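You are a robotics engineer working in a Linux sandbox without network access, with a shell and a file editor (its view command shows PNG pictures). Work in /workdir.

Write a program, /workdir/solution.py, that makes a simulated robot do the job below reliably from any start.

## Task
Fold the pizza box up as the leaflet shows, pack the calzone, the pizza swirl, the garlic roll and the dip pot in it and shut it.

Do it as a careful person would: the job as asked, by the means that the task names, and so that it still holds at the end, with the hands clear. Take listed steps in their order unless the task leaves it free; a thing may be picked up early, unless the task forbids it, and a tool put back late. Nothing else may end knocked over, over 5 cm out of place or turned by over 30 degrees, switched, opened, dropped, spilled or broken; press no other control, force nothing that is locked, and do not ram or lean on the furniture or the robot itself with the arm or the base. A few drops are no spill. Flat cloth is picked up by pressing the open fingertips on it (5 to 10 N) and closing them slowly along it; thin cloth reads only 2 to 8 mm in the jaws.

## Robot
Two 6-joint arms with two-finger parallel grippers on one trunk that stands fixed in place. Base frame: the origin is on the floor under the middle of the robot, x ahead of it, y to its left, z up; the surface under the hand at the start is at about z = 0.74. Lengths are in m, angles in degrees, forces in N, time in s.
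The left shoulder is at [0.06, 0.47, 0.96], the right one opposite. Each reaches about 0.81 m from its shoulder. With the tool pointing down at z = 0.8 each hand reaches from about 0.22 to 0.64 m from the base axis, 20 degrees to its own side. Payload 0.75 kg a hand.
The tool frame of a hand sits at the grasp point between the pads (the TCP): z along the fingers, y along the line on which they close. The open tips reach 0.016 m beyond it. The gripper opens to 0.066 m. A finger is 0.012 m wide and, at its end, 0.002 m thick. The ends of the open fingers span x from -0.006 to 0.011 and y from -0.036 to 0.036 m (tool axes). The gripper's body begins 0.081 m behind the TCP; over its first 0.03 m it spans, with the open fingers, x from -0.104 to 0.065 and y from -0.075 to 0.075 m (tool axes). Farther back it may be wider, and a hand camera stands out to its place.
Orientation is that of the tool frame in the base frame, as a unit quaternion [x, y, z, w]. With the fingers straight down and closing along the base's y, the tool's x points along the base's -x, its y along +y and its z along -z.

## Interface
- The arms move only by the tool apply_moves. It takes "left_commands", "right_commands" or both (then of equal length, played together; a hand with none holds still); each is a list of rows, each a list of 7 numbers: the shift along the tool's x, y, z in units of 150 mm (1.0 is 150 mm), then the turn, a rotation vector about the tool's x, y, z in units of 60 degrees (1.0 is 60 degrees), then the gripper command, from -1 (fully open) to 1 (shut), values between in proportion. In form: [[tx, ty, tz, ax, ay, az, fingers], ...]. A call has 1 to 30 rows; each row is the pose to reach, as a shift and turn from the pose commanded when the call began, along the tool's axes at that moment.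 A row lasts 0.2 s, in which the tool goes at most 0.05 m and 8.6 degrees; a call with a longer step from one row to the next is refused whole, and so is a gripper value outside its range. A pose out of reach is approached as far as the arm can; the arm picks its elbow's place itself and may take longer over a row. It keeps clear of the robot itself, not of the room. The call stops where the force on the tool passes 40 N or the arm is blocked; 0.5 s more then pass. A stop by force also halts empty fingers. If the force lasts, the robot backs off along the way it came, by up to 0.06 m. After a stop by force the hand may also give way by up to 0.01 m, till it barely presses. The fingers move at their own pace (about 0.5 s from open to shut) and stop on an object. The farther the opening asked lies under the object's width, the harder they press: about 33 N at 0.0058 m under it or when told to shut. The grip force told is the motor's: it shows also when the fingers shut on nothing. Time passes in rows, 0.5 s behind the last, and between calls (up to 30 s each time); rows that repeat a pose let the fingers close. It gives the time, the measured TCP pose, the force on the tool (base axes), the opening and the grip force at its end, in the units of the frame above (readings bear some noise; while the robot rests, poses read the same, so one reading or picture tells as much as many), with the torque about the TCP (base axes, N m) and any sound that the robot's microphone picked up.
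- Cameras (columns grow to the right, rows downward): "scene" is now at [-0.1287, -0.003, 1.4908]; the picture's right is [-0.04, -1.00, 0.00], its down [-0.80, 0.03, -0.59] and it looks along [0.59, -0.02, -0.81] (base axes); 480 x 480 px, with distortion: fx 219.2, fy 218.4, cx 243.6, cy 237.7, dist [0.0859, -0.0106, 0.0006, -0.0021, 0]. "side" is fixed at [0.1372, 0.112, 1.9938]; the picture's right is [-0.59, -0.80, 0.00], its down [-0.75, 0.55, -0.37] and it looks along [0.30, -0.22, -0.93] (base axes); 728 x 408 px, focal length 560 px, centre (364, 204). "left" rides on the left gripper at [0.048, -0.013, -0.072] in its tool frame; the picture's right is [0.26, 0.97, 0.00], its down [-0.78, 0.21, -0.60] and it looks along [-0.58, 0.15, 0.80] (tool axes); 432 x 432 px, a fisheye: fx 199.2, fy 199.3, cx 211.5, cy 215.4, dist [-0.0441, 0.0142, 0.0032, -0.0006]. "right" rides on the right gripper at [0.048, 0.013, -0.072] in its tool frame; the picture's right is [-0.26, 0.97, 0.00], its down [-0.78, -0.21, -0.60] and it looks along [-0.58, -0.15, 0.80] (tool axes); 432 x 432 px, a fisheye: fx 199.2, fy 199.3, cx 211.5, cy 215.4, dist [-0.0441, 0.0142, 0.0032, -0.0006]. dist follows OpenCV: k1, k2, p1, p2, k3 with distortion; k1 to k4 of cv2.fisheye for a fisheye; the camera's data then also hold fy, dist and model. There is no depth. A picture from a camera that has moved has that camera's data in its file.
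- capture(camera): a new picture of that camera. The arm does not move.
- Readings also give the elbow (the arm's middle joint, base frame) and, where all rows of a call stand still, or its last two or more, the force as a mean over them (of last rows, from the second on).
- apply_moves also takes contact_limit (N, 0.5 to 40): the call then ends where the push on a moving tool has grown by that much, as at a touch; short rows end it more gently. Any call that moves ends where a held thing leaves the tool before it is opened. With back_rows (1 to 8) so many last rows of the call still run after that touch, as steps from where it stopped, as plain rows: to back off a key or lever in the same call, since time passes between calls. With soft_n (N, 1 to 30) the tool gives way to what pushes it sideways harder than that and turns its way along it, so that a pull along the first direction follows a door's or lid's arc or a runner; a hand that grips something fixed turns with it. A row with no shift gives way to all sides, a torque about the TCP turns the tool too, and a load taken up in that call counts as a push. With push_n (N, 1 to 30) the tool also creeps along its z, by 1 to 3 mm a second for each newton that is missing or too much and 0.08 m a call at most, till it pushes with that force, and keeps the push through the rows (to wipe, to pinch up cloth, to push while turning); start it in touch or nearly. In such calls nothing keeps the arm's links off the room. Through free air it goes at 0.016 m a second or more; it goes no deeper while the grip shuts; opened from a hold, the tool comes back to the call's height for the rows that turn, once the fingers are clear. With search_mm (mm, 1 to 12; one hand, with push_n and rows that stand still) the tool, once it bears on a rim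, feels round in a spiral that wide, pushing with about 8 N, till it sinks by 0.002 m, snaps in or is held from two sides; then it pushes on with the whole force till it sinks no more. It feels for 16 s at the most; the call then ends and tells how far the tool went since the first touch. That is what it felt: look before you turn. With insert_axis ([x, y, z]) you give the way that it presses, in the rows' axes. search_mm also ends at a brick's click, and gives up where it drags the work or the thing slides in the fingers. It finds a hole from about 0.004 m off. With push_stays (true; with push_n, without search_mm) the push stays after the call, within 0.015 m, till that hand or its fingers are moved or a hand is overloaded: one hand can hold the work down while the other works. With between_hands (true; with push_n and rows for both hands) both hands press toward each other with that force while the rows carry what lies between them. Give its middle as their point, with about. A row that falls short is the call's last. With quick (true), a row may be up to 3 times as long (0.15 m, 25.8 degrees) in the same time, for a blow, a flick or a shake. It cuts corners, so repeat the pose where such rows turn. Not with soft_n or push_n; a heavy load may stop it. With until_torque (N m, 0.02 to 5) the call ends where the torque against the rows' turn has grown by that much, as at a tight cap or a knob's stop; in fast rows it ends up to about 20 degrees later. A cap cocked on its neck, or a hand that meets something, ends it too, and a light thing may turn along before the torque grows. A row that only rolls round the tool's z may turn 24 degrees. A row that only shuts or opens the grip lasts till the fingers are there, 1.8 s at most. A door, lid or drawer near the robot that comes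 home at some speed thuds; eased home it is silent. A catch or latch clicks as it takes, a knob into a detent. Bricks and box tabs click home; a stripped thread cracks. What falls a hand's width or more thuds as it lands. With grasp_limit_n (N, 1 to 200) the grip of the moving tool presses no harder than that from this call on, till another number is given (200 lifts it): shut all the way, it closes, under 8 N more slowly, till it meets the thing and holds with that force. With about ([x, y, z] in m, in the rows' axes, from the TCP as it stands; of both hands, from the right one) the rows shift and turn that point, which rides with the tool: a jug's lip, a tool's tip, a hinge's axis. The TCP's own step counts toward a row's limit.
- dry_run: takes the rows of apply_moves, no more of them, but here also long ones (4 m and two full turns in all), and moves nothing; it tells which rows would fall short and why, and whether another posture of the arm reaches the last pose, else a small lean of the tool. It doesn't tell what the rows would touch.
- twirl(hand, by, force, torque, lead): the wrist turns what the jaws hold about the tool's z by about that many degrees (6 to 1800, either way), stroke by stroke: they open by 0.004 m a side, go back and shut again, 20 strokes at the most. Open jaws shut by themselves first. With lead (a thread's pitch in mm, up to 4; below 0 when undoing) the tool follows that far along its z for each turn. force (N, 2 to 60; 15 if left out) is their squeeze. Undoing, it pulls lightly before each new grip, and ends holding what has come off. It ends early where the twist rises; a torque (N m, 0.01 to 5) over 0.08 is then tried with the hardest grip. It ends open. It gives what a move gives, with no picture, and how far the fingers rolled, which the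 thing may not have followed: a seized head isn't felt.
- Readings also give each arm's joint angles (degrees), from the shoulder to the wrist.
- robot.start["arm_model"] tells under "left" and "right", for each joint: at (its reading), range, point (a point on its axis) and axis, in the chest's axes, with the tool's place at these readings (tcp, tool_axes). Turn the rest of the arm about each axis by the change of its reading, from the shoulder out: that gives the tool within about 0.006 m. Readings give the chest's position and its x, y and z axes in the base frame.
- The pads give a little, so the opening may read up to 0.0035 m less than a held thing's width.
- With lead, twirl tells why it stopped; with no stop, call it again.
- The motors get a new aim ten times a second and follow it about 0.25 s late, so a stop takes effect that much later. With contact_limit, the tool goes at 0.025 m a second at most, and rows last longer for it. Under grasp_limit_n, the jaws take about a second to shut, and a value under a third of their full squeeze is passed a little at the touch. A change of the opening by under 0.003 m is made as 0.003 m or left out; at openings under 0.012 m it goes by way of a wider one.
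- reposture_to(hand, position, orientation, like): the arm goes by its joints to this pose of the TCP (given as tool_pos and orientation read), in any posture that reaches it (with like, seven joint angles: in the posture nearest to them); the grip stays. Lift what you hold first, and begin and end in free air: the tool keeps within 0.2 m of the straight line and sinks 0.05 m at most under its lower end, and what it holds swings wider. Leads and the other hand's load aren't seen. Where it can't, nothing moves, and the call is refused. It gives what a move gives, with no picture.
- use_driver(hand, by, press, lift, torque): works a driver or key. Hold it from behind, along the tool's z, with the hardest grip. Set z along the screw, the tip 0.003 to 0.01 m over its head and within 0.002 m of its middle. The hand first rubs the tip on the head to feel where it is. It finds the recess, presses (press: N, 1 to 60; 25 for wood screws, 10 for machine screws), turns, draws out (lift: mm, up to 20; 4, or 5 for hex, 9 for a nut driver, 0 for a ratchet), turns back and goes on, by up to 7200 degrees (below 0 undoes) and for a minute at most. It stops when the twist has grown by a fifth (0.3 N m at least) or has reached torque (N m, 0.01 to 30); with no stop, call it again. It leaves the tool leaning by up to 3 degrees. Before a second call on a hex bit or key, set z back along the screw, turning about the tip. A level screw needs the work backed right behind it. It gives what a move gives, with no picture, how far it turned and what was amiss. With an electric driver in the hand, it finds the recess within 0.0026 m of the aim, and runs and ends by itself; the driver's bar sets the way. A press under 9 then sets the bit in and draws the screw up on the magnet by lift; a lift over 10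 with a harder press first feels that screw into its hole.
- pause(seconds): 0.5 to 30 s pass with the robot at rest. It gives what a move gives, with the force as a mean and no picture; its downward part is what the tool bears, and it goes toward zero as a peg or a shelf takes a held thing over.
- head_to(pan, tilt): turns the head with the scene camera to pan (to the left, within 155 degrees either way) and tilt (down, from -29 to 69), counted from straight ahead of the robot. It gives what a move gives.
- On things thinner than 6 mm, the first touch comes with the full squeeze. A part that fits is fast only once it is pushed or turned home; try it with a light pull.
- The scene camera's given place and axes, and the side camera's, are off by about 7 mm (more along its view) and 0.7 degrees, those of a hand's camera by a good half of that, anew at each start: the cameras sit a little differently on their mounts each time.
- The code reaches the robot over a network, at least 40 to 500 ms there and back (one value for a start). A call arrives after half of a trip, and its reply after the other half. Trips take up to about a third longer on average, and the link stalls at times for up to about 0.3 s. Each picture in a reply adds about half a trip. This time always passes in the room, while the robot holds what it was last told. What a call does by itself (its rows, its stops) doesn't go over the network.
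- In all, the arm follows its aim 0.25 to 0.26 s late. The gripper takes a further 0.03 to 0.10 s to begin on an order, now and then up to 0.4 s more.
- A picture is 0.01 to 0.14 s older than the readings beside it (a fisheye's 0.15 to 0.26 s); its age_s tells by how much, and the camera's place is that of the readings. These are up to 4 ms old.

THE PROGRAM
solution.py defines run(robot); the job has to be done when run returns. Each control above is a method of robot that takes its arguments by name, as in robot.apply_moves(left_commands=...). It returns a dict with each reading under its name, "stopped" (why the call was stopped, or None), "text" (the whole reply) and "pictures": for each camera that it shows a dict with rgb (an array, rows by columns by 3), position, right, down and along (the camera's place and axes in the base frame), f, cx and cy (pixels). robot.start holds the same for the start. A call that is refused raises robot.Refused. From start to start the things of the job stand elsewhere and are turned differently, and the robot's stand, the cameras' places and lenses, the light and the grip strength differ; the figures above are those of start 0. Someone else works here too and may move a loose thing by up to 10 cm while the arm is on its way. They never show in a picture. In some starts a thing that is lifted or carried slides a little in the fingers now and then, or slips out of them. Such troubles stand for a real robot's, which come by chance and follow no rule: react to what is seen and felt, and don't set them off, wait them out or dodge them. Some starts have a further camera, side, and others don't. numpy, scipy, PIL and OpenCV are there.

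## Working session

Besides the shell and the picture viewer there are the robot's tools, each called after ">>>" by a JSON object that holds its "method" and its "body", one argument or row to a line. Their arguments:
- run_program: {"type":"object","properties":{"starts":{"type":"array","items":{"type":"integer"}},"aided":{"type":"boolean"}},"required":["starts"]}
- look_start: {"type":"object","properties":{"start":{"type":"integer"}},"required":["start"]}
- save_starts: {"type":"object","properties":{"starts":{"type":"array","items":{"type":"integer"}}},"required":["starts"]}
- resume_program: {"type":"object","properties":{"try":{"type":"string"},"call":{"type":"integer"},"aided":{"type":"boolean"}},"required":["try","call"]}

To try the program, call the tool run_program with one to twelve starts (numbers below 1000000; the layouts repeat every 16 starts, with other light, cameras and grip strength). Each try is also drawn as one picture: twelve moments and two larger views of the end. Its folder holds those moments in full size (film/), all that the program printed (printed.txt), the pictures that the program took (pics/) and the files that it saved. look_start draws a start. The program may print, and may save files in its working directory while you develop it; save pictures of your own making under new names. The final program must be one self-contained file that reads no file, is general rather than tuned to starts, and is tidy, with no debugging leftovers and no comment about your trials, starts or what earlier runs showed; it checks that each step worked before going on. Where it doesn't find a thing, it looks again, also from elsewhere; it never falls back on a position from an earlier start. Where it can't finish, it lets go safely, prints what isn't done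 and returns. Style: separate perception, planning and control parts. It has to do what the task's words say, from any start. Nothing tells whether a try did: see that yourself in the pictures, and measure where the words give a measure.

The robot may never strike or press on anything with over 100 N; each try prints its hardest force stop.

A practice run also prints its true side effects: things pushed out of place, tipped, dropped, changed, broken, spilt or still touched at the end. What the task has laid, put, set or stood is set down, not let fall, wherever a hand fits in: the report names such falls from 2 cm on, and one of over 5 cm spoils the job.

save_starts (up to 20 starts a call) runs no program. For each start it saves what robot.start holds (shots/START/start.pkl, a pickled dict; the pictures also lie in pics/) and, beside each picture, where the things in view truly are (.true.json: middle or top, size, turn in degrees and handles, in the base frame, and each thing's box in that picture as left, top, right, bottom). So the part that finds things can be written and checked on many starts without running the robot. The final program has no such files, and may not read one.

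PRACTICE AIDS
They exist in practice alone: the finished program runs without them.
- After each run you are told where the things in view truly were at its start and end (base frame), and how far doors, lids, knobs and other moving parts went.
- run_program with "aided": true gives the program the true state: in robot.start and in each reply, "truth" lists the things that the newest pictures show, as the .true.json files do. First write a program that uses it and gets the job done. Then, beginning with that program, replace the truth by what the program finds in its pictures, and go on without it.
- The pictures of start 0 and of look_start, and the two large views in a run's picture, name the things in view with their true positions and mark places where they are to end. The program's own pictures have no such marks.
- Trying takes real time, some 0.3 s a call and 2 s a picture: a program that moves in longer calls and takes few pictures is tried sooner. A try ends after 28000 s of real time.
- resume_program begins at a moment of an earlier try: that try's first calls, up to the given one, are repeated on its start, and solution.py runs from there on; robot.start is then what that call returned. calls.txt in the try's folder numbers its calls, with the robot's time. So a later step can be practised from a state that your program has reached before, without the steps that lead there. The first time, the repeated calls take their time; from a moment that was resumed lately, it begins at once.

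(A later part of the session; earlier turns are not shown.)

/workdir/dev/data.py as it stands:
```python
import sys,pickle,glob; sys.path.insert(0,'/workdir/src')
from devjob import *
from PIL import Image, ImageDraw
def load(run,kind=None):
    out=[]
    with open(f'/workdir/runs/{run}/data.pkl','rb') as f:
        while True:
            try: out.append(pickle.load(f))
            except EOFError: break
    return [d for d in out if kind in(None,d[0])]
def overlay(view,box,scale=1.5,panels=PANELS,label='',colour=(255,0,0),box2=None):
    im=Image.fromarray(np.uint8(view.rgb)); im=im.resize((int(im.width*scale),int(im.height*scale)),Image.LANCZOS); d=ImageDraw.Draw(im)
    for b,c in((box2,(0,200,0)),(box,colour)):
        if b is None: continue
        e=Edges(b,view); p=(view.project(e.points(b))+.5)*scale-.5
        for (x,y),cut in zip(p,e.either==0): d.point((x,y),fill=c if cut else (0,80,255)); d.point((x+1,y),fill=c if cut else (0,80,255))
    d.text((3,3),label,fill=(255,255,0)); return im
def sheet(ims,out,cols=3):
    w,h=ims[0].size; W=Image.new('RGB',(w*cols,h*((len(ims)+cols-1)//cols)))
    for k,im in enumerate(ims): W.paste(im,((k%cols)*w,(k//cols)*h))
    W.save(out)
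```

```bash
cd /workdir; sed -n 300,560p src/plans.py; cat src/devjob.py src/harness.py src/exp.py dev/lev.py
```

```text
    KEYS = [(0, 0, 70), (30, 8, 50), (60, 8, 25), (91, 8, 5), (91, 38, -15), (88, 22, 0), (60, 16, 45), (35, 5, 129), (46, 15, 76)]
    DWELL = (KEYS[4], KEYS[7])

    def aim(self, wall, lid, flap):
        return Straddle(self.box.folded(back_wall=wall, lid=lid), 0, "flap").gripping(flap, self.DEPTH)

    def hold(self):
        return Aim.tip_at(self.box.frame([-30, 20, CARD]), leaning(self.box, 38, -90), 0)

    def poses(self):
        return [self.hold()], [self.aim(*key) for key in self.KEYS]


class Closing(Manoeuvre):
    """The right hand pushes the lid over and then backs the box; the left one tucks the flap in."""

    TUCK = [(70, 80), (71, 92), (72, 102), (73, 112), (77, 112), (80, 110)]

    def hold(self):
        return Aim.tip_at(self.box.frame([-35, 93, 51.5]), leaning(self.box, 38, -90), 0)

    def hover(self):
        return self.hold().backed(90)

    def on_lid(self, wall, lid):
        point = self.box.folded(back_wall=wall, lid=lid).placements()["lid"]([20, -239, 0])
        return Aim.tip_at(point, self.box.frame.R @ turn(X * np.interp(wall, [40, 90], [65, 55])) @ DOWN, 0)

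    def backstop(self, gap, rise=0.0):
        return Aim.tip_at(self.box.frame([-15, -98 - gap, 40 + rise]), self.box.frame.R @ turn(X * 50) @ DOWN, 0)

    def corner(self, lid, flap, tilt=None, width=None):
        """One left fingertip on the lid and the other on the flap, or else with the given tilt and opening."""
        at = self.box.folded(back_wall=90, lid=lid, flap=flap).placements()
        upper = at["lid"]([-15, -295, 0])
        if tilt is None:
            span = (at["flap"]([-15, -350, 0]) - upper) @ self.box.frame.R
            tilt, width = atan2(-span[2], span[1]), norm(span)
        R = leaning(self.box, tilt, -90)
        return Aim.tip_at(upper, R, width, int(np.sign(-R[:, 1] @ self.box.frame.R[:, 1])))

    def poses(self):
        left = [self.hold(), self.corner(69, 74, 8, 62).shifted(Z * 40), self.corner(73, 112), self.corner(90, 90, 8, 62)]
        return left, [self.on_lid(*key) for key in ((42, 14), (65, 14), (90, 14), (90, 68))] + [self.backstop(1), self.backstop(30, 40)]


def holding(tilt, bank=0.0):
    """The tool's frame from the foot of a piece of food, heading along x, with the fingertips just off the ground."""
    R = turn(X * bank) @ turn(-Y * tilt) @ DOWN
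    lowest = min((R @ [x, y, 16])[2] for x in (-6, 11) for y in (-30, 30))
    return Frame(R, -(R @ [2.5, 0, 8]) * [1, 1, 0] + Z * (0.5 - lowest))


class Packing(Manoeuvre):
    """The left hand setting the food down; each slot has its place in the box, the tool's heading and its tilt."""

    SLOTS = {"calzone": (-38, 24, 0, 20), "pizza swirl": (35, 36, 10, 20),
             "garlic roll": (35, -30, 15, 31), "dip pot": (-32, -50, 15, 31)}

    def slot(self, food):
        across, along, heading, _ = self.SLOTS[food]
        return self.box.frame @ Frame(turn(Z * (heading - 90)), [across, along, CARD])

    def aim(self, food, hold):
        """A hand that leans far is righted a little, to keep its camera above the other pieces."""
        excess = max(0, atan2(hold.R[0, 2], -hold.R[2, 2]) - 35)
        return Aim(self.slot(food) @ Frame(turn(Y * excess), Z * (1 + 20 * sin(excess))) @ hold, 0)

    def hover(self):
        return Aim.tip_at(self.box.frame([0, 70, 130]), leaning(self.box, 10), OPEN)

    def poses(self):
        aims = [self.aim(food, holding(slot[3])).opened(56) for food, slot in self.SLOTS.items()]
        return aims + [aim.shifted(Z * 70) for aim in aims], []


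@dataclass
class Picking:
    """The left hand round a piece of food, leaning as it will in the box."""

    place: Frame
    hold: Frame
    margin: float = 0.0

    def aim(self):
        return Aim(self.place @ self.hold, OPEN)

    def hover(self):
        return self.aim().backed(70).shifted(Z * 20)


# ---------------------------------------------------------------------------
# Planning: where on the table a manoeuvre is done
# ---------------------------------------------------------------------------


class Planner:
    """Rates places for the box, given as rows of x, y and yaw, by the least margin in millimetres that they leave."""

    AMPLE = 25.0

    def __init__(self, room, shoulders):
        self.room, self.shoulders = room, shoulders

    @staticmethod
    def carried(points, places, anchored=True):
        """Points of a box at the origin, for the box at each place."""
        points, angle = np.reshape(points, (-1, 3)), np.radians(places[:, 2:])
        x = np.cos(angle) * points[:, 0] - np.sin(angle) * points[:, 1] + places[:, :1] * anchored
        y = np.sin(angle) * points[:, 0] + np.cos(angle) * points[:, 1] + places[:, 1:2] * anchored
        return np.stack([x, y, np.broadcast_to(points[:, 2], x.shape)], -1)

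    @staticmethod
    def reach(shoulder, wrists, fingers, jaws):
        """The margin to the stretched and the folded arm and to the wrist's limits; `jaws` is None if they may flip."""
        def dot(a, b):
            return (a * b).sum(-1)

        def angle(a, b, axis):
            return np.abs(np.degrees(np.arctan2(dot(np.cross(a, b), axis), dot(a, b))))

        away = wrists - shoulder
        level, distance = np.hypot(away[..., 0], away[..., 1]), np.linalg.norm(away, axis=-1)
        slope = link_slopes(away)[1]
        forearm = away * [1, 1, 0] * (np.cos(slope) / level)[..., None] + Z * np.sin(slope)[..., None]
        bend, pitch = np.degrees(np.arccos(np.clip(dot(forearm, fingers), -1, 1))), np.cross(forearm, fingers)
        margins = [585 - distance, distance - 230, 3 * (bend - 7), 3 * (126 - bend), 150 - angle(np.cross(Z, away), pitch, forearm)]
        return np.minimum.reduce(margins + ([] if jaws is None else [2 * (170 - angle(pitch, jaws, fingers))]))

    def clearance(self, points):
        """The margin to the room; a lack of it weighs much more than one of reach."""
        clearance = self.room.clearance(points)
        return 5 + np.minimum(clearance, 5 * clearance)

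    def parts(self, manoeuvre, places):
        corners = [frame(np.c_[PANELS[name].outline, np.zeros(len(PANELS[name].outline))])
                   for box in manoeuvre.states() for name, frame in box.placements().items()]
        footing = manoeuvre.footing() + [manoeuvre.box.frame([x, y, 0]) for x in (-70, 70) for y in (-140, 70)]
        parts = [self.clearance(self.carried(np.vstack(corners), places)), self.room.support(self.carried(footing, places)) + 10]
        for shoulder, aims in zip(self.shoulders, manoeuvre.poses()):
            if aims:
                parts.append(self.clearance(self.carried([aim.hull() for aim in aims], places)))
                fingers, jaws = (self.carried([aim.frame.R[:, i] for aim in aims], places, False) for i in (2, 1))
                wrists = self.carried([aim.backed(WRIST).frame.p for aim in aims], places)
                parts.append(self.reach(shoulder, wrists, fingers, None if isinstance(manoeuvre, Ear) else jaws))
        return np.array([part.min(1) for part in parts])

    def margins(self, kind, name, box, places):
        """For each option of a kind of manoeuvre, the margin at each place."""
        origin = replace(box, frame=Frame(p=Z * TABLE))
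        return np.array([self.parts(kind(origin, option, name), places).min(0) for option in kind.OPTIONS])

    def rate(self, work, box, places):
        return np.min([self.margins(kind, name, box, places).max(0) for kind, name in work], 0)

    def manoeuvre(self, kind, name, box):
        """The manoeuvre for the box where it is, with the first option that leaves ample margin, or the best."""
        margins = self.margins(kind, name, box, box.place[None])[:, 0]
        return kind(box, kind.OPTIONS[np.minimum(margins, self.AMPLE).argmax()], name)

    def best_place(self, work, box, may_turn=True):
        """The box at the best place for a list of manoeuvres, and the margin there."""
        yaws = np.arange(-36, 37, 6) if may_turn else [box.yaw]
        places = np.stack(np.meshgrid(np.arange(240, 501, 20), np.arange(-380, -39, 20), yaws), -1).reshape(-1, 3)
        for steps in ([7, 7, 2 * may_turn], None):
            margins = self.rate(work, box, places)
            merit = np.minimum(margins, 1.8 * self.AMPLE) - np.linalg.norm((places - box.place) * [1, 1, 3], axis=1) / 25
            best = merit.argmax()
            if steps:
                places = places[best] + steps * np.stack(np.meshgrid(*[np.arange(-2, 3)] * 3), -1).reshape(-1, 3)
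        return box.at(places[best]), margins[best]

    @staticmethod
    def above(points, things, radius):
        """How far points stay beside or above upright cylinders with these tops."""
        apart = points[..., None, :] - things
        return np.maximum(np.hypot(apart[..., 0], apart[..., 1]) - radius, apart[..., 2]).min(-1)

    def headroom(self, aims, box):
        """For each aim, how far the hand stays from the room and above the box."""
        hulls, rim = np.array([aim.hull() for aim in aims]), placed(box, Edges.PANEL[::3], Edges.POINT[::3])
        return np.minimum(self.above(hulls, rim, 35), self.room.clearance(hulls)).min(-1)

    def picking(self, food, places, box):
        """The way to take a piece of food that is in reach and clear of the platform, the box and the other pieces."""
        place, shoulder, least = places[food], self.shoulders[0], Packing.SLOTS[food][3]
        heading = atan2(*(place.p - shoulder)[1::-1])
        if food == "calzone":
            heading += (place.yaw - heading + 90) % 180 - 90
        rim = placed(box, Edges.PANEL[::3], Edges.POINT[::3])
        others = np.array([Z * -1e3] + [other.p + Z * 24 for name, other in places.items() if name != food])

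        def plan(swing, tilt, bank):
            picking = Picking(Frame(turn(Z * (heading + swing)), place.p), holding(tilt, bank))
            aims = picking.aim(), picking.hover()
            hull, axes = aims[0].hull(), np.array([aim.frame.R for aim in aims])
            reach = self.reach(shoulder, np.array([aim.backed(WRIST).frame.p for aim in aims]), axes[..., 2], axes[..., 1])
            margins = [reach, self.room.surroundings(hull) + 5, self.above(hull, others, 25), self.above(hull, rim, 8), [10]]
            return replace(picking, margin=np.concatenate(margins).min() - 0.05 * abs(swing) - 0.1 * (tilt - least) + 0.25 * bank)

        swings = (0, -10, 10) if food == "calzone" else range(-60, 61, 15)
        options = product(swings, range(least, 48, 3), (0, -6, -12, -18))
        return max((plan(*option) for option in options), key=lambda picking: picking.margin)


def overviews(arm, box, name):
    """Aims high above a crease, from which the hand's camera looks both ways along it."""
    crease = box.crease(name)
    away = (crease([25, 0, 0]) - arm.shoulder) * [1, 1, 0]
    point = (arm.shoulder + away * min(1, 540 / norm(away))) * [1, 1, 0] + Z * (TABLE + 190)
    found = []
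    for heading in (90, 270):
        for offset in (0, 20, -20):
            aim = Aim(Frame(turn(Z * (crease.yaw + heading + offset)) @ DOWN, point), OPEN)
            q = arm.posture(aim.frame)
            if q is not None and abs(q[5]) < 170:
                found.append((-abs(q[5] - arm.wanted[5]), aim))
                break
    return [aim for _, aim in sorted(found, key=lambda item: item[0])]


def lookout(arm, point):
    """An aim from which the hand's camera looks down on a point, or as near to that as the arm reaches."""
    away = (point - arm.shoulder) * [1, 1, 0]
    over = (arm.shoulder + unit(away) * np.clip(norm(away) - 10, 260, 545)) * [1, 1, 0] + Z * (TABLE + 155)
    return Aim(Frame(turn(Z * atan2(away[1], away[0])) @ DOWN, over), OPEN)


def calibration_poses(arm, blank, room, count=10):
    """Tool frames from which a hand's camera sees the blank, in postures as unlike each other as can be."""
    random, found = np.random.default_rng(1), []
    along, lean = ((-220, 60), (-30, 30)) if arm.name == "right" else ((-40, 100), (-50, 5))
    for _ in range(20000):
        target = blank.frame([random.uniform(-30, 30), random.uniform(*along), 0])
        R = turn(X * random.uniform(*lean)) @ turn(Y * random.uniform(-30, 25)) @ turn(Z * random.uniform(-150, 150)) @ DOWN
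        sight = R @ arm.seat.R[:, 2]
        aim = Aim(Frame(R, target + sight / sight[2] * random.uniform(200, 260) - R @ arm.seat.p), OPEN)
        if (sight[2] < -0.6 and aim.hull()[:, 2].min() > TABLE + 105 and room.clearance(aim.hull()).min() > 60
                and 270 < norm(aim.backed(WRIST).frame.p - arm.shoulder) < 560):
            q = arm.posture(aim.frame)
            if q is not None and 18 < q[4] < 115 and abs(q[3]) < 90 and abs(q[5]) < 160:
                found.append((q, aim))
        if len(found) == 120:
            break
    if len(found) < count:
        raise Failure(f"the {arm.name} hand cannot look at the blank")
    postures, chosen = np.array([q for q, _ in found]) / [15, 15, 20, 25, 20, 60], [0]
    while len(chosen) < count:
        chosen.append(int(np.linalg.norm(postures[:, None] - postures[chosen], axis=2).min(1).argmax()))
    return [found[i][1] for i in sorted(chosen, key=lambda i: postures[i, 5])]
from job import *
from aided import *
import traceback
class Dev(Job):
    def note(self,*a):
        with open('detail.txt','a') as f: print('%d t%.0f'%(self.robot.calls,self.robot.clock),*a,file=f)
    def keep(self,kind,*data):
        with open('data.pkl','ab') as f: pickle.dump((kind,self.robot.calls,*data),f)
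    def look(self,views):
        t=truebox(self.robot); cr=[n for k in self.box.unsure for n in(CURL if k=='curl' else[k])]; before=self.box
        self.keep('look',[(v.picture,v.frame) for v in views],self.box,t)
        super().look(views)
        e=self.box.place-t.place; e[2]=(e[2]+180)%360-180
        bad=norm(e*[1,1,3])>14 or any(abs(self.box.angles[n]-t.angles[n])>14 for n in cr)
        self.note('look',len(views),'at',t.place,'moved',t.place-before.place,'err',e,*['%s %.0f(%+.0f)'%(SHORT[TN.get(n,n)],t.angles[n],self.box.angles[n]-t.angles[n]) for n in cr],'BAD'*bad)
    def see_food(self,view,middle,reach):
        T={n:self.robot.truth[n] for n in FOODS if n in self.robot.truth}
        P={n:Frame(turn(Z*t['yaw']),[1000*t['centre'][0],1000*t['centre'][1],1000*t['foot_top_z'][0]]) for n,t in T.items()}
        self.keep('foods',view.picture,view.frame,middle,reach,self.room,self.box,P,T)
        seen=super().see_food(view,middle,reach)
        self.note('foods',*['%s %s e%.0f'%(n[:3],p.p.round(),norm(p.p-P[n].p) if n in P else -1) for n,p in seen.items()]); return seen
    def carry_food(self,plan,goal):
        r=super().carry_food(plan,goal)
        if not r: print('LOST',self.robot.calls)
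        return r
    def station(self,work):
        g=self.better_place(work)
        if g is not None: self.note('station',work[0][0].__name__,self.box.place,'->',g.place)
        super().station(work)
def drive(robot,resume=None,until=99,cls=Dev,fresh=False,step=None,tries=3):
    spy=Spy(robot)
    if resume: job,first=restore(spy,'/workdir/runs/'+resume); job.__class__=cls
    else: job,first=cls(spy),0
    if fresh:
        spy.calls=fresh
        for a in job.arms: a.reply=robot.start; a.restart(a.width)
        job.box=truebox(spy)
    job.food=getattr(job,'food',{})
    for a in job.arms: a.adrift=getattr(a,'adrift',False)
    if step is not None: first=step
    try:
        for k,(label,step) in enumerate(job.steps()):
            if k<first: continue
            if k>=until: break
            for attempt in range(tries):
                try: step(); break
                except Failure as e:
                    where=[f.name for f in traceback.extract_tb(e.__traceback__)][1:4]
                    job.note('FAIL',label,e,where,spy.state()); print('FAIL',label,spy.calls,str(e)[:70],where[-1])
                    job.clear()
                    if attempt==tries-1: return
            job.note(spy.state()); job.note('done',label); checkpoint(spy,(job,k+1),str(k+1))
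            if k==0 and not resume: job.keep('room',job.room,job.box,job.eye,job.scene().picture); checkpoint(spy,(job,k+1),str(k+1))
        else: job.clear()
    except Exception: print(traceback.format_exc()[-900:])
    finally:
        spy._w=[]; spy.show('END '+label)
        spy.log=[(c,n,k,{a:b for a,b in r.items() if a not in('pictures','arm_model')}) for c,n,k,r in spy.log]; spy.save()
import pickle, time, os, sys
from geometry import *
np.set_printoptions(precision=1,suppress=True,linewidth=200)
CAL={9:dict(right=([-0.54,-0.44,0.73,1.77,-0.61,-4.25],[-8.59,-4.99,6.49,-0.28,-0.01,-0.03]),left=([-0.53,-0.06,0.13,0.78,0.65,1.22],[5.79,0.39,-4.85,-0.53,-0.04,-0.1])),
     3:dict(right=([0.63,0.14,0.25,-1.82,-0.63,4.88],[4.2,0.44,-6.61,0.12,-0.7,0.15]),left=([1.49,0.87,-0.95,-3.57,-0.87,-0.87],[3.47,1.76,-4.98,-0.38,0.15,0.3]))}
SHORT={'right side':'nS','left side':'fS','right front ear':'nFE','left front ear':'fFE','right back ear':'nBE','left back ear':'fBE','front wall':'FW','wall top':'WT','inner wall':'IW','back wall':'BW','lid':'LID','right lid wing':'nW','left lid wing':'fW','lid flap':'FL'}
class Spy:
    def __init__(s,robot,calls=0):
        s.r=robot; s.start=robot.start; s.Refused=robot.Refused; s.calls=calls; s.truth={}; s.log=[]; s.t0=time.time(); s.clock=0; s.note('start',{},robot.start)
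    def note(s,name,kw,r):
        for t in r.get('truth') or []: s.truth[t['name'].replace('pizza box ','')]=t
        s.clock=r.get('clock',s.clock); s.log.append((s.calls,name,kw,r))
        L=['STOP '+r['stopped'][:110]] if r.get('stopped') else []
        L+=['TEXT '+l[:110] for l in r.get('text','').split('\n') if any(k in l for k in('sound','heard','short','clear of'))]
        for l in L: print(s.calls,l,file=open('detail.txt','a'))
    def __getattr__(s,name):
        if name.startswith('_'): raise AttributeError(name)
        def f(**kw):
            r=getattr(s.r,name)(**kw); s.calls+=1; s.note(name,kw,r); return r
        return f
    def state(s):
        t=s.truth.get('pizza box')
        if not t: return ''
        return ' '.join('%s=%.0f'%(SHORT.get(n,n),t['now']) for n,t in s.truth.items() if 'now' in t and abs(t['now'])>0.9)+' box %d %d %d yaw %d tilt %d'%(*[round(1000*v) for v in t['centre']],(t['yaw']+360)%360-180,t['tilt'])
    def show(s,tag,a=None):
        x=''
        if a: f=a.frame; x='%s e%s r%s F%s w%.1f/%.0f'%(a.name[0],f.p-a.aim.frame.p,turn_vector(f.R@a.aim.frame.R.T),np.round(a.force).astype(int),a.width,a.sensed('finger_force'))
        st=s.state(); w=st.split(' box ')[0].split(); new=[k for k in w if k not in getattr(s,'_w',[])]; s._w=w
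        print('%d t%.0f %s'%(s.calls,s.clock,tag),x,'|',' '.join(new),'box',st.split(' box ')[-1])
    def save(s):
        pickle.dump(s.log,open('log.pkl','wb')); print('wall',round(time.time()-s.t0))
class P(pickle.Pickler):
    def persistent_id(s,o): return 'robot' if isinstance(o,Spy) else None
class U(pickle.Unpickler):
    def persistent_load(s,i): return s.spy
def checkpoint(spy,job,name):
    P(open(f'ck_{name}.pkl','wb')).dump((spy.calls,spy.truth,job))
def restore(spy,path):
    u=U(open(path,'rb')); u.spy=spy; spy.calls,truth,job=u.load(); spy.truth={**truth,**spy.truth}; return job
from devjob import *
class Exp(Dev):
    def realign_test(self):
        a=self.left; before=a.reading; a.adrift=True; a.realign(); self.note('realign',a.adrift,a.reading.p-before.p,a.reading.p-a.commanded.p)
        a.move(a.aim.shifted(Z*20),a.aim); self.note('after',a.reading.p-a.commanded.p,before.p-a.commanded.p)
    def steps(self):
        yield 'survey',self.prepare
        yield 'realign',self.realign_test
        for f in FOODS: yield f,partial(self.pack,f)
import sys; sys.path.insert(0,'/workdir/dev')
from data import *
class S: pass
def job_of(run,ck='ck_1'):
    s=S(); s.truth={}; return restore(s,f'/workdir/runs/{run}/{ck}.pkl')[0]
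def wls(arm,point):
    tool,J=arm.kin.jacobian(arm.joints+arm.zero); tau=J.T@np.r_[arm.sensed('ft_force'),arm.sensed('torque')]
    r=(point-tool.p)/1000; A=J[:3].T+J[3:].T@np.array([[0,-r[2],r[1]],[r[2],0,-r[0]],[-r[1],r[0],0]])
    w=1/np.array([.3,3.8,1.9,.15,.25,.3]); F=np.linalg.lstsq(A*w[:,None],tau*w,rcond=None)[0]; return F,tau-A@F
def trace(run,a,b,name,ckrun=None):
    job=job_of(ckrun or run); arm=job.right; log=pickle.load(open(f'/workdir/runs/{run}/log.pkl','rb')); s=S(); s.truth={}; s.log=[]
    for c,n,k,r in log:
        for t in r.get('truth') or []: s.truth[t['name'].replace('pizza box ','')]=t
        s.log=[(c,n,k,r)]
        if a<=c<=b and n!='capture':
            arm.reply=r; box=truebox(s); cr=box.crease(name).inverse(); o=1 if name.startswith('near') else -1
            i,u=cr(arm.tip(-o)),cr(arm.tip(o)); F,res=wls(arm,arm.tip(-o)); z=cr.R@arm.frame.R[:,2]
            if i[2]<5: print(c,'in %.0f,%.0f,%.1f l%.0f'%(i[0],i[1],i[2]+1.5,atan2(z[0],-z[2])),'w%.1f/%.0f'%(arm.width,arm.sensed('finger_force')),'F',*(cr.R@arm.force).round().astype(int),'W',*(cr.R@F).round().astype(int),'a%.0f'%box.angles[name],*box.place.round().astype(int))
if __name__=='__main__': trace(sys.argv[1],int(sys.argv[2]),int(sys.argv[3]),sys.argv[4],*sys.argv[5:])
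```

```bash
cd /workdir; sed -n 1,40p runs/066_start0/detail.txt | cut -c1-170; cat src/aided.py dev/log.py; ls src_old src_v1
```

```text
68 t146  box 423 -202 741 yaw 10 tilt 0
68 t146 done survey the table
72 t158 look 1 at [ 423.  -202.     9.5] moved [0.2 3.3 0.2] err [-0.3 -2.6 -0.1] 
102 t219 look 2 at [ 403.  -201.     5.6] moved [-19.7   3.6  -3.7] err [-0.8 -2.3 -0.1] fS 13(-1) 
105 t224 look 1 at [ 403.  -201.     5.6] moved [0.8 2.3 0.1] err [-0.8 -1.3 -0.1] 
130 t278 look 2 at [ 373.  -198.     1.5] moved [-29.2   4.3  -4.1] err [-0.1 -1.6 -0.3] fS 21(+1) 
133 t282 look 1 at [ 373.  -198.     1.5] moved [0.1 1.6 0.3] err [-0.6 -0.9 -0.4] 
155 t331 look 2 at [ 343.  -193.    -3.8] moved [-29.4   5.9  -4.9] err [-0.8 -2.1 -0.1] fS 26(+2) 
155 t331 station Lever [ 342.2 -195.1   -3.9] -> [ 393.  -220.    -3.9]
158 t336 look 1 at [ 343.  -193.    -3.8] moved [0.8 2.1 0.1] err [-1.5 -0.9 -0.3] 
167 t353 look 1 at [ 386.  -207.    -4.7] moved [-7.  13.  -0.8] err [-1.6 -2.5 -0.4] 
193 t407 look 2 at [ 356. -198.  -10.] moved [-28.4  11.5  -4.9] err [-1.9 -2.4 -0.3] fS 31(+2) 
193 t407 station Lever [ 354.1 -200.4  -10.4] -> [ 413.  -226.   -10.4]
196 t412 look 1 at [ 356. -198.  -10.] moved [1.9 2.4 0.3] err [-1.5 -0.9 -0.4] 
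205 t429 look 1 at [ 407. -215.  -12.] moved [-6.  11.  -1.6] err [-1.9 -2.6 -0.3] 
230 t482 look 2 at [ 381.  -206.   -11.7] moved [-24.1  11.6   0.6] err [-1.4 -3.7 -0.2] fS 61(+3) 
233 t486 look 1 at [ 381.  -206.   -11.7] moved [1.4 3.7 0.2] err [-1.3 -3.1 -0.3] 
251 t560 look 2 at [ 395.  -217.    -3.4] moved [2.  3.  0.6] err [-0.8 -3.5 -0.1] fFE -27(+0) fBE -27(+2) fW 0(+0) fS 91(-0) 
251 t560 fS=91 fBE=-27 fFE=-27 box 395 -217 741 yaw -3 tilt 0
251 t560 done fold up the far side
251 t560 station Lever [ 394.2 -220.5   -3.6] -> [ 460. -220.   -4.]
254 t565 look 1 at [ 395.  -217.    -3.4] moved [0.8 3.5 0.1] err [-0.6 -3.  -0.1] 
269 t591 look 1 at [ 461.  -216.    -3.8] moved [1.  4.  0.2] err [-0.8 -2.3 -0.3] 
291 STOP stopped in row 1 (right hand): the force on the tool passed its limit at 40 N (the readings are from after the
299 t651 look 2 at [ 477.  -212.    -1.3] moved [16.8  6.3  2.8] err [-1.7 -1.9 -0.2] nS 14(+3) 
302 t655 look 1 at [ 477.  -212.    -1.3] moved [1.7 1.9 0.2] err [-1.6 -1.4 -0.1] 
328 t710 look 2 at [ 503.  -211.     1.5] moved [27.6  2.4  2.9] err [-2.1 -1.7 -0.4] nS 19(+2) 
331 t714 look 1 at [ 503.  -211.     1.5] moved [2.1 1.7 0.4] err [-1.5 -2.1 -0.5] 
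357 t768 look 2 at [ 526.  -207.     3.1] moved [24.5  6.1  2.1] err [-1.6 -3.2 -0.4] nS 24(+7) 
360 t773 look 1 at [ 526.  -207.     3.1] moved [1.6 3.2 0.4] err [-1.1 -3.2 -0.4] 
373 STOP stopped in row 2 (right hand): the force on the tool passed its limit at 40 N (the readings are from after the
382 t818 look 2 at [ 544.  -206.     3.1] moved [19.1  4.2  0.4] err [-1.6 -3.  -0.4] nS 23(+2) 
385 t822 look 1 at [ 544.  -206.     3.1] moved [1.6 3.  0.4] err [-1.2 -2.1 -0.4] 
407 t870 look 2 at [ 568.  -208.     0.9] moved [25.2  0.1 -1.8] err [-2.4 -3.  -0.3] nS 26(+7) 
407 t870 station Lever [ 565.6 -211.     0.6] -> [ 514. -220.   -2.]
407 t870 FAIL fold up the near side the right arm has no clear way to [ 672. -213.  859.] ['fold_up', 'prise', 'approach'] nS=26 fS=90 fBE=-27 fFE=-27 box 568 -208 741 ya
410 t880 station Lever [ 565.6 -211.     0.6] -> [ 514. -220.   -2.]
410 t880 FAIL fold up the near side the right arm has no clear way to [ 672. -213.  859.] ['fold_up', 'prise', 'approach'] nS=26 fS=90 fBE=-27 fFE=-27 box 568 -208 741 ya
410 t880 station Lever [ 565.6 -211.     0.6] -> [ 514. -220.   -2.]
410 t880 FAIL fold up the near side the right arm has no clear way to [ 672. -213.  859.] ['fold_up', 'prise', 'approach'] nS=26 fS=90 fBE=-27 fFE=-27 box 568 -208 741 ya
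from box import *
from harness import *
TN={'near side':'right side','far side':'left side','near front ear':'right front ear','far front ear':'left front ear','near back ear':'right back ear','far back ear':'left back ear','near wing':'right lid wing','far wing':'left lid wing','flap':'lid flap'}
def now(spy,name): return spy.truth.get(TN.get(name,name),{}).get('now',0.)
def truebox(spy):
    t=spy.truth['pizza box']; c=1000*np.array(t['centre']); yaw=t['yaw']+180
    fresh={x['name'].replace('pizza box ',''):x for x in spy.log[-1][3].get('truth') or []}
    a,b=[fresh.get(n) for n in('right side','left side')]
    if a and b:
        d=np.array(b['pivot'])-a['pivot']; y2=atan2(d[1],d[0]); yaw+=np.clip((y2-yaw+180)%360-180,-.5,.5)
    b=Box(Frame(turn(Z*yaw),[c[0],c[1],TABLE]))
    for n in b.angles: b.angles[n]=now(spy,n)
    return b
import sys,pickle; sys.path.insert(0,'/workdir/src')
from harness import *
run,a,b=sys.argv[1],int(sys.argv[2]),int(sys.argv[3]); keys=sys.argv[4].split(',') if len(sys.argv)>4 else None
log=pickle.load(open(f'/workdir/runs/{run}/log.pkl','rb')); T={}; last={}; C={}
def rd(r,h): return Frame(Rotation.from_quat(r[h+'_orientation']).as_matrix(),1000*np.array(r[h+'_tool_pos']))
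for c,n,k,r in log:
    for t in r.get('truth') or []: T[SHORT.get(t['name'].replace('pizza box ',''),t['name'])]=t
    for h in('left','right'):
        if h not in C: C[h]=rd(r,h)
        if h+'_commands' in k: w=np.array(k[h+'_commands'][-1]); C[h]=rd(r,h) if r.get('stopped') else C[h]@Frame(turn(60*w[3:6]),150*w[:3])
    if not a<=c<=b or n=='capture':continue
    h='left' if 'left_commands' in k else 'right' if 'right_commands' in k else None
    s=''
    if h:
        p=1000*np.array(r[h+'_tool_pos']); s='%s%d %d,%d,%d F%s w%.0f/%.0f'%(h[0],len(k[h+'_commands']),p[0],p[1],p[2]-740,','.join('%.0f'%v for v in r.get(h+'_mean force',r[h+'_ft_force'])),1000*r[h+'_grip_width'],r[h+'_finger_force'])
        s+=' c%d,%d,%d'%tuple(np.round(C[h].p-p))
    else: s=n+str(k.get('seconds',''))
    cur={q:round(t['now']) for q,t in T.items() if 'now' in t and (not keys or q in keys)}; t=T['pizza box']; cur['box']='%d,%d,%d,y%d,t%d'%(*[round(1000*v) for v in t['centre']],(t['yaw']+360)%360-180,t['tilt'])
    print(c,s,*['%s=%s'%(q,v) for q,v in cur.items() if last.get(q,0)!=v],'STOP' if r.get('stopped') else ''); last=cur
src_old:
__pycache__
aided.py
box.py
control.py
geometry.py
harness.py
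skills.py
steps.py
vision.py

src_v1:
aided.py
box.py
calib.py
control.py
geometry.py
harness.py
room.py
skills.py
steps.py
vision.py
```

```bash
cd /workdir; python dev/lev.py 066_start0 100 190 'far side' | head -70; grep -n "def lever" -A28 src_v1/job.py | head -60
```

```text
111 in -16,-4,1.4 l-1 w66.0/0 F 0 0 22 W -8 -4 24 a13 403 -201 6
112 in -16,-4,1.5 l-2 w61.7/10 F 4 -1 27 W 4 -1 25 a14 403 -201 6
113 in -16,-4,1.8 l-0 w61.5/9 F 11 2 12 W 10 2 11 a16 403 -201 6
114 in -16,-4,1.7 l4 w61.0/10 F 14 3 20 W 13 2 19 a22 403 -201 6
115 in -16,-4,1.8 l7 w60.5/14 F 18 5 23 W 16 3 24 a27 402 -200 5
116 in -16,-5,1.8 l11 w59.7/16 F 18 4 25 W 15 3 27 a32 399 -198 4
117 in -11,-3,2.0 l14 w54.5/14 F 15 4 22 W 13 2 24 a35 393 -198 3
118 in -6,-3,2.2 l17 w49.3/16 F 19 5 25 W 15 3 30 a37 386 -198 3
119 in 0,-3,2.4 l21 w43.7/16 F 14 2 23 W 12 1 27 a39 379 -197 1
120 in 1,-2,2.5 l26 w43.5/16 F 16 6 25 W 11 3 36 a43 377 -197 1
121 in 1,-3,2.4 l26 w43.5/16 F 14 5 26 W 9 2 37 a43 377 -196 1
136 in -19,-2,1.7 l-1 w66.0/1 F -1 1 22 W -2 2 27 a21 373 -198 2
137 in -18,-2,1.4 l-2 w61.7/9 F -1 -3 26 W -1 -3 24 a21 373 -198 2
138 in -19,-2,2.1 l0 w61.2/8 F 5 1 11 W 6 1 9 a24 373 -197 1
139 in -19,-3,1.7 l4 w60.5/10 F 13 4 21 W 12 3 21 a30 373 -197 1
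140 in -17,-1,1.9 l7 w58.0/15 F 15 5 22 W 14 4 23 a34 370 -197 0
141 in -14,-1,2.0 l11 w55.3/15 F 18 8 23 W 15 6 26 a38 366 -196 -1
142 in -11,-1,2.2 l14 w51.0/13 F 16 5 24 W 14 4 28 a42 361 -195 -2
143 in -1,-1,2.3 l18 w42.0/13 F 16 8 23 W 13 6 29 a42 351 -194 -3
144 in 0,0,2.3 l22 w41.0/16 F 18 6 26 W 14 3 38 a46 348 -193 -4
145 in 1,0,2.6 l26 w40.8/16 F 16 7 23 W 11 3 38 a50 347 -193 -4
146 in 1,-0,2.9 l26 w40.5/16 F 14 5 24 W 11 1 35 a50 347 -192 -4
162 in -127,-11,2.2 l-0 w65.5/0 F -2 -2 17 W -1 -2 9 a26 343 -193 -4
163 in -126,-15,2.9 l-1 w64.5/0 F -10 -1 17 W -8 1 7 a26 383 -205 -5
174 in -19,-4,1.4 l-1 w66.0/2 F 0 0 22 W -1 0 25 a26 386 -207 -5
175 in -19,-3,1.3 l-1 w61.2/8 F 3 -2 27 W 2 -2 26 a26 386 -207 -5
176 in -20,-3,1.9 l0 w60.5/10 F 9 3 13 W 8 2 10 a28 386 -207 -5
177 in -20,-3,1.6 l4 w59.5/9 F 9 1 21 W 9 2 19 a34 386 -207 -5
178 in -13,-2,1.9 l7 w52.0/11 F 14 5 21 W 13 4 22 a40 381 -206 -6
179 in -7,-2,2.2 l10 w45.5/13 F 14 3 23 W 13 3 25 a43 373 -203 -7
180 in -3,-1,2.2 l13 w41.8/15 F 19 8 26 W 17 6 30 a46 366 -201 -9
181 in 1,-1,2.4 l17 w38.5/15 F 17 7 24 W 14 4 30 a48 360 -200 -10
182 in 0,-1,2.5 l21 w38.2/16 F 16 7 25 W 13 3 34 a53 360 -199 -10
183 in 1,-0,2.7 l25 w38.0/16 F 16 6 24 W 12 3 34 a57 359 -199 -10
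184 in 0,-1,2.8 l25 w38.0/16 F 14 5 24 W 10 2 33 a57 359 -198 -10grep: src_v1/job.py: No such file or directory
```

```bash
cd /workdir; python dev/lev.py 066_start0 72 100 'far side'; echo;  python dev/lev.py 066_start0 270 330 'near side'; echo; grep -n "done" runs/061_start19/detail.txt | head -3; python dev/lev.py 061_start19 60 130 'far side' | head -30
```

```text
79 in -15,-3,1.5 l-3 w65.5/0 F -7 -3 20 W -3 -2 18 a0 424 -202 10
80 in -15,-2,1.5 l-3 w62.0/9 F 1 -3 25 W 6 -1 20 a0 426 -202 9
81 in -14,-3,1.3 l-0 w61.5/10 F 13 3 14 W 11 3 15 a4 425 -202 9
82 in -14,-3,1.6 l3 w61.5/10 F 15 4 24 W 13 4 24 a7 425 -202 9
83 in -14,-3,1.7 l5 w61.0/15 F 18 4 22 W 16 4 23 a10 425 -202 10
84 in -14,-3,1.7 l7 w61.0/16 F 19 5 22 W 16 4 23 a13 422 -202 9
85 in -15,-3,1.6 l9 w60.7/15 F 18 5 22 W 15 4 24 a15 420 -202 9
86 in -14,-3,1.7 l11 w60.5/16 F 18 3 22 W 15 2 24 a18 418 -202 8
87 in -14,-3,1.6 l13 w60.2/16 F 13 1 23 W 12 1 24 a21 416 -202 8
88 in -14,-2,1.9 l16 w59.7/17 F 19 4 24 W 16 3 28 a24 415 -202 7
89 in -14,-3,2.0 l18 w59.5/16 F 17 3 23 W 15 2 27 a27 414 -201 7
90 in -14,-3,2.1 l20 w59.0/17 F 14 3 24 W 12 1 29 a30 412 -200 6
91 in -9,-2,2.3 l23 w55.0/16 F 17 4 24 W 16 3 27 a31 408 -201 6
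92 in -7,-2,2.1 l25 w52.7/9 F 17 5 22 W 12 3 30 a32 405 -201 6
93 in -8,-2,2.1 l25 w52.7/8 F 16 5 22 W 12 3 30 a32 405 -201 6
94 in -1,-1,5.2 l25 w52.7/0 F -7 -4 4 W -5 -3 0 a13 403 -201 6

276 in -13,4,1.8 l-2 w65.5/0 F 0 1 21 W 2 4 23 a0 461 -216 -4
277 in -13,4,1.7 l-2 w62.5/8 F 4 -1 27 W 6 0 19 a0 459 -216 -4
278 in -13,3,2.0 l0 w59.7/9 F 9 3 24 W 9 3 27 a4 459 -216 -4
279 in -13,3,1.9 l3 w59.5/16 F 10 3 25 W 9 3 26 a6 459 -216 -4
280 in -13,5,1.7 l5 w59.2/17 F 12 4 25 W 11 4 24 a9 459 -215 -4
281 in -13,4,1.9 l7 w59.0/16 F 13 4 25 W 12 3 23 a12 460 -215 -3
282 in -13,4,2.1 l10 w58.7/16 F 14 4 24 W 12 3 23 a16 461 -214 -3
283 in -13,4,1.8 l12 w58.7/16 F 15 6 24 W 13 5 22 a18 462 -214 -2
284 in -12,4,2.0 l14 w58.5/16 F 15 5 24 W 13 4 22 a21 464 -213 -2
285 in -12,5,2.1 l16 w58.0/16 F 15 4 25 W 13 3 24 a24 465 -213 -2
286 in -12,5,2.0 l18 w57.8/16 F 16 3 25 W 14 2 22 a26 466 -212 -2
287 in -9,4,2.3 l21 w54.5/14 F 11 1 24 W 11 2 21 a28 469 -213 -2
288 in -9,5,2.0 l23 w54.2/14 F 15 4 25 W 13 3 22 a30 472 -212 -1
289 in -9,5,2.4 l25 w54.0/12 F 16 2 23 W 15 2 19 a32 473 -212 -1
290 in -9,4,2.3 l25 w54.0/12 F 14 2 24 W 13 1 19 a32 473 -212 -1
291 in -9,4,3.0 l25 w61.7/0 F -6 -5 -5 W -7 -5 -3 a14 477 -212 -1
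309 in -13,2,1.7 l-1 w66.0/0 F -1 -1 19 W -1 -1 25 a14 477 -212 -1
310 in -13,3,1.8 l-1 w58.5/9 F 1 -2 24 W 1 -3 24 a14 476 -212 -1
311 in -13,3,1.9 l0 w58.5/9 F 9 1 26 W 8 1 23 a16 476 -212 -1
312 in -13,3,1.9 l4 w58.0/16 F 10 1 25 W 10 1 20 a21 476 -212 -1
313 in -13,2,1.8 l8 w56.8/16 F 12 3 24 W 11 3 24 a25 477 -211 0
314 in -13,2,1.9 l11 w56.3/16 F 15 5 26 W 14 4 26 a30 478 -210 0
315 in -12,1,2.0 l15 w55.5/16 F 14 3 24 W 13 2 24 a35 480 -210 1
316 in -7,2,2.4 l19 w50.3/13 F 14 1 24 W 13 1 22 a38 484 -209 1
317 in 0,2,2.2 l22 w44.0/16 F 15 3 25 W 13 2 22 a38 492 -208 2
318 in 1,2,2.7 l25 w42.8/16 F 12 1 25 W 10 0 21 a41 504 -212 1
319 in 2,2,2.7 l25 w42.8/16 F 11 1 25 W 9 1 22 a41 505 -212 1
320 in 7,-1,5.2 l25 w42.8/1 F -10 -5 -4 W -10 -4 -3 a20 503 -211 2

2:68 t127 done survey the table
22:316 t616 done fold up the far side
34:473 t916 done fold up the near side
79 in -15,-2,0.8 l-3 w66.0/0 F -6 -5 21 W -5 -5 23 a0 374 -164 -10
80 in -16,-2,0.8 l-3 w64.4/9 F 4 -2 26 W 5 -2 16 a0 375 -164 -10
81 in -15,-1,0.9 l0 w64.0/10 F 10 3 15 W 9 3 16 a4 374 -164 -10
82 in -15,-1,1.1 l2 w63.7/10 F 8 1 14 W 8 0 14 a7 374 -164 -10
83 in -15,-2,1.0 l4 w63.7/10 F 12 5 16 W 11 3 15 a10 374 -163 -10
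84 in -15,-2,1.1 l6 w63.4/10 F 10 3 16 W 9 2 15 a12 373 -162 -11
85 in -15,-2,1.1 l9 w63.0/10 F 12 4 17 W 10 2 18 a15 372 -161 -11
86 in -15,-1,1.1 l10 w50.5/0 F 10 2 22 W 8 0 24 a0 372 -161 -11
87 in -15,-2,1.2 l12 w50.2/0 F 14 5 18 W 12 4 22 a0 371 -161 -11
88 in -15,-1,1.3 l14 w49.8/0 F 14 5 20 W 12 3 24 a0 371 -161 -12
89 in -14,-2,1.2 l14 w49.8/0 F 14 4 20 W 12 1 24 a0 370 -160 -12
90 in -10,-0,3.9 l15 w48.8/0 F -5 -5 2 W -4 -5 1 a0 370 -160 -12
112 in -12,-1,0.4 l-2 w64.0/1 F -2 0 19 W -3 0 21 a0 370 -160 -12
113 in -11,-1,0.7 l-3 w61.1/10 F 4 -1 27 W 4 -2 21 a0 370 -160 -12
114 in -12,-1,1.1 l1 w61.1/10 F 11 5 14 W 9 4 15 a4 370 -160 -12
115 in -12,-1,0.9 l2 w61.1/10 F 7 1 17 W 7 1 16 a7 370 -160 -12
116 in -12,-1,1.0 l4 w60.7/10 F 8 2 17 W 8 2 16 a9 369 -160 -12
117 in -12,-1,1.1 l6 w60.7/9 F 5 -2 18 W 5 -2 18 a12 368 -158 -13
118 in -12,-1,1.2 l9 w60.4/10 F 9 1 18 W 8 1 18 a14 367 -157 -13
119 in -13,-1,1.2 l10 w48.2/0 F 9 1 21 W 8 0 23 a1 367 -157 -13
120 in -12,-1,1.2 l10 w47.9/0 F 8 1 21 W 6 -1 22 a1 366 -157 -13
121 in -9,1,5.0 l10 w49.2/0 F -2 -2 -5 W -2 -1 -7 a1 366 -157 -13
```

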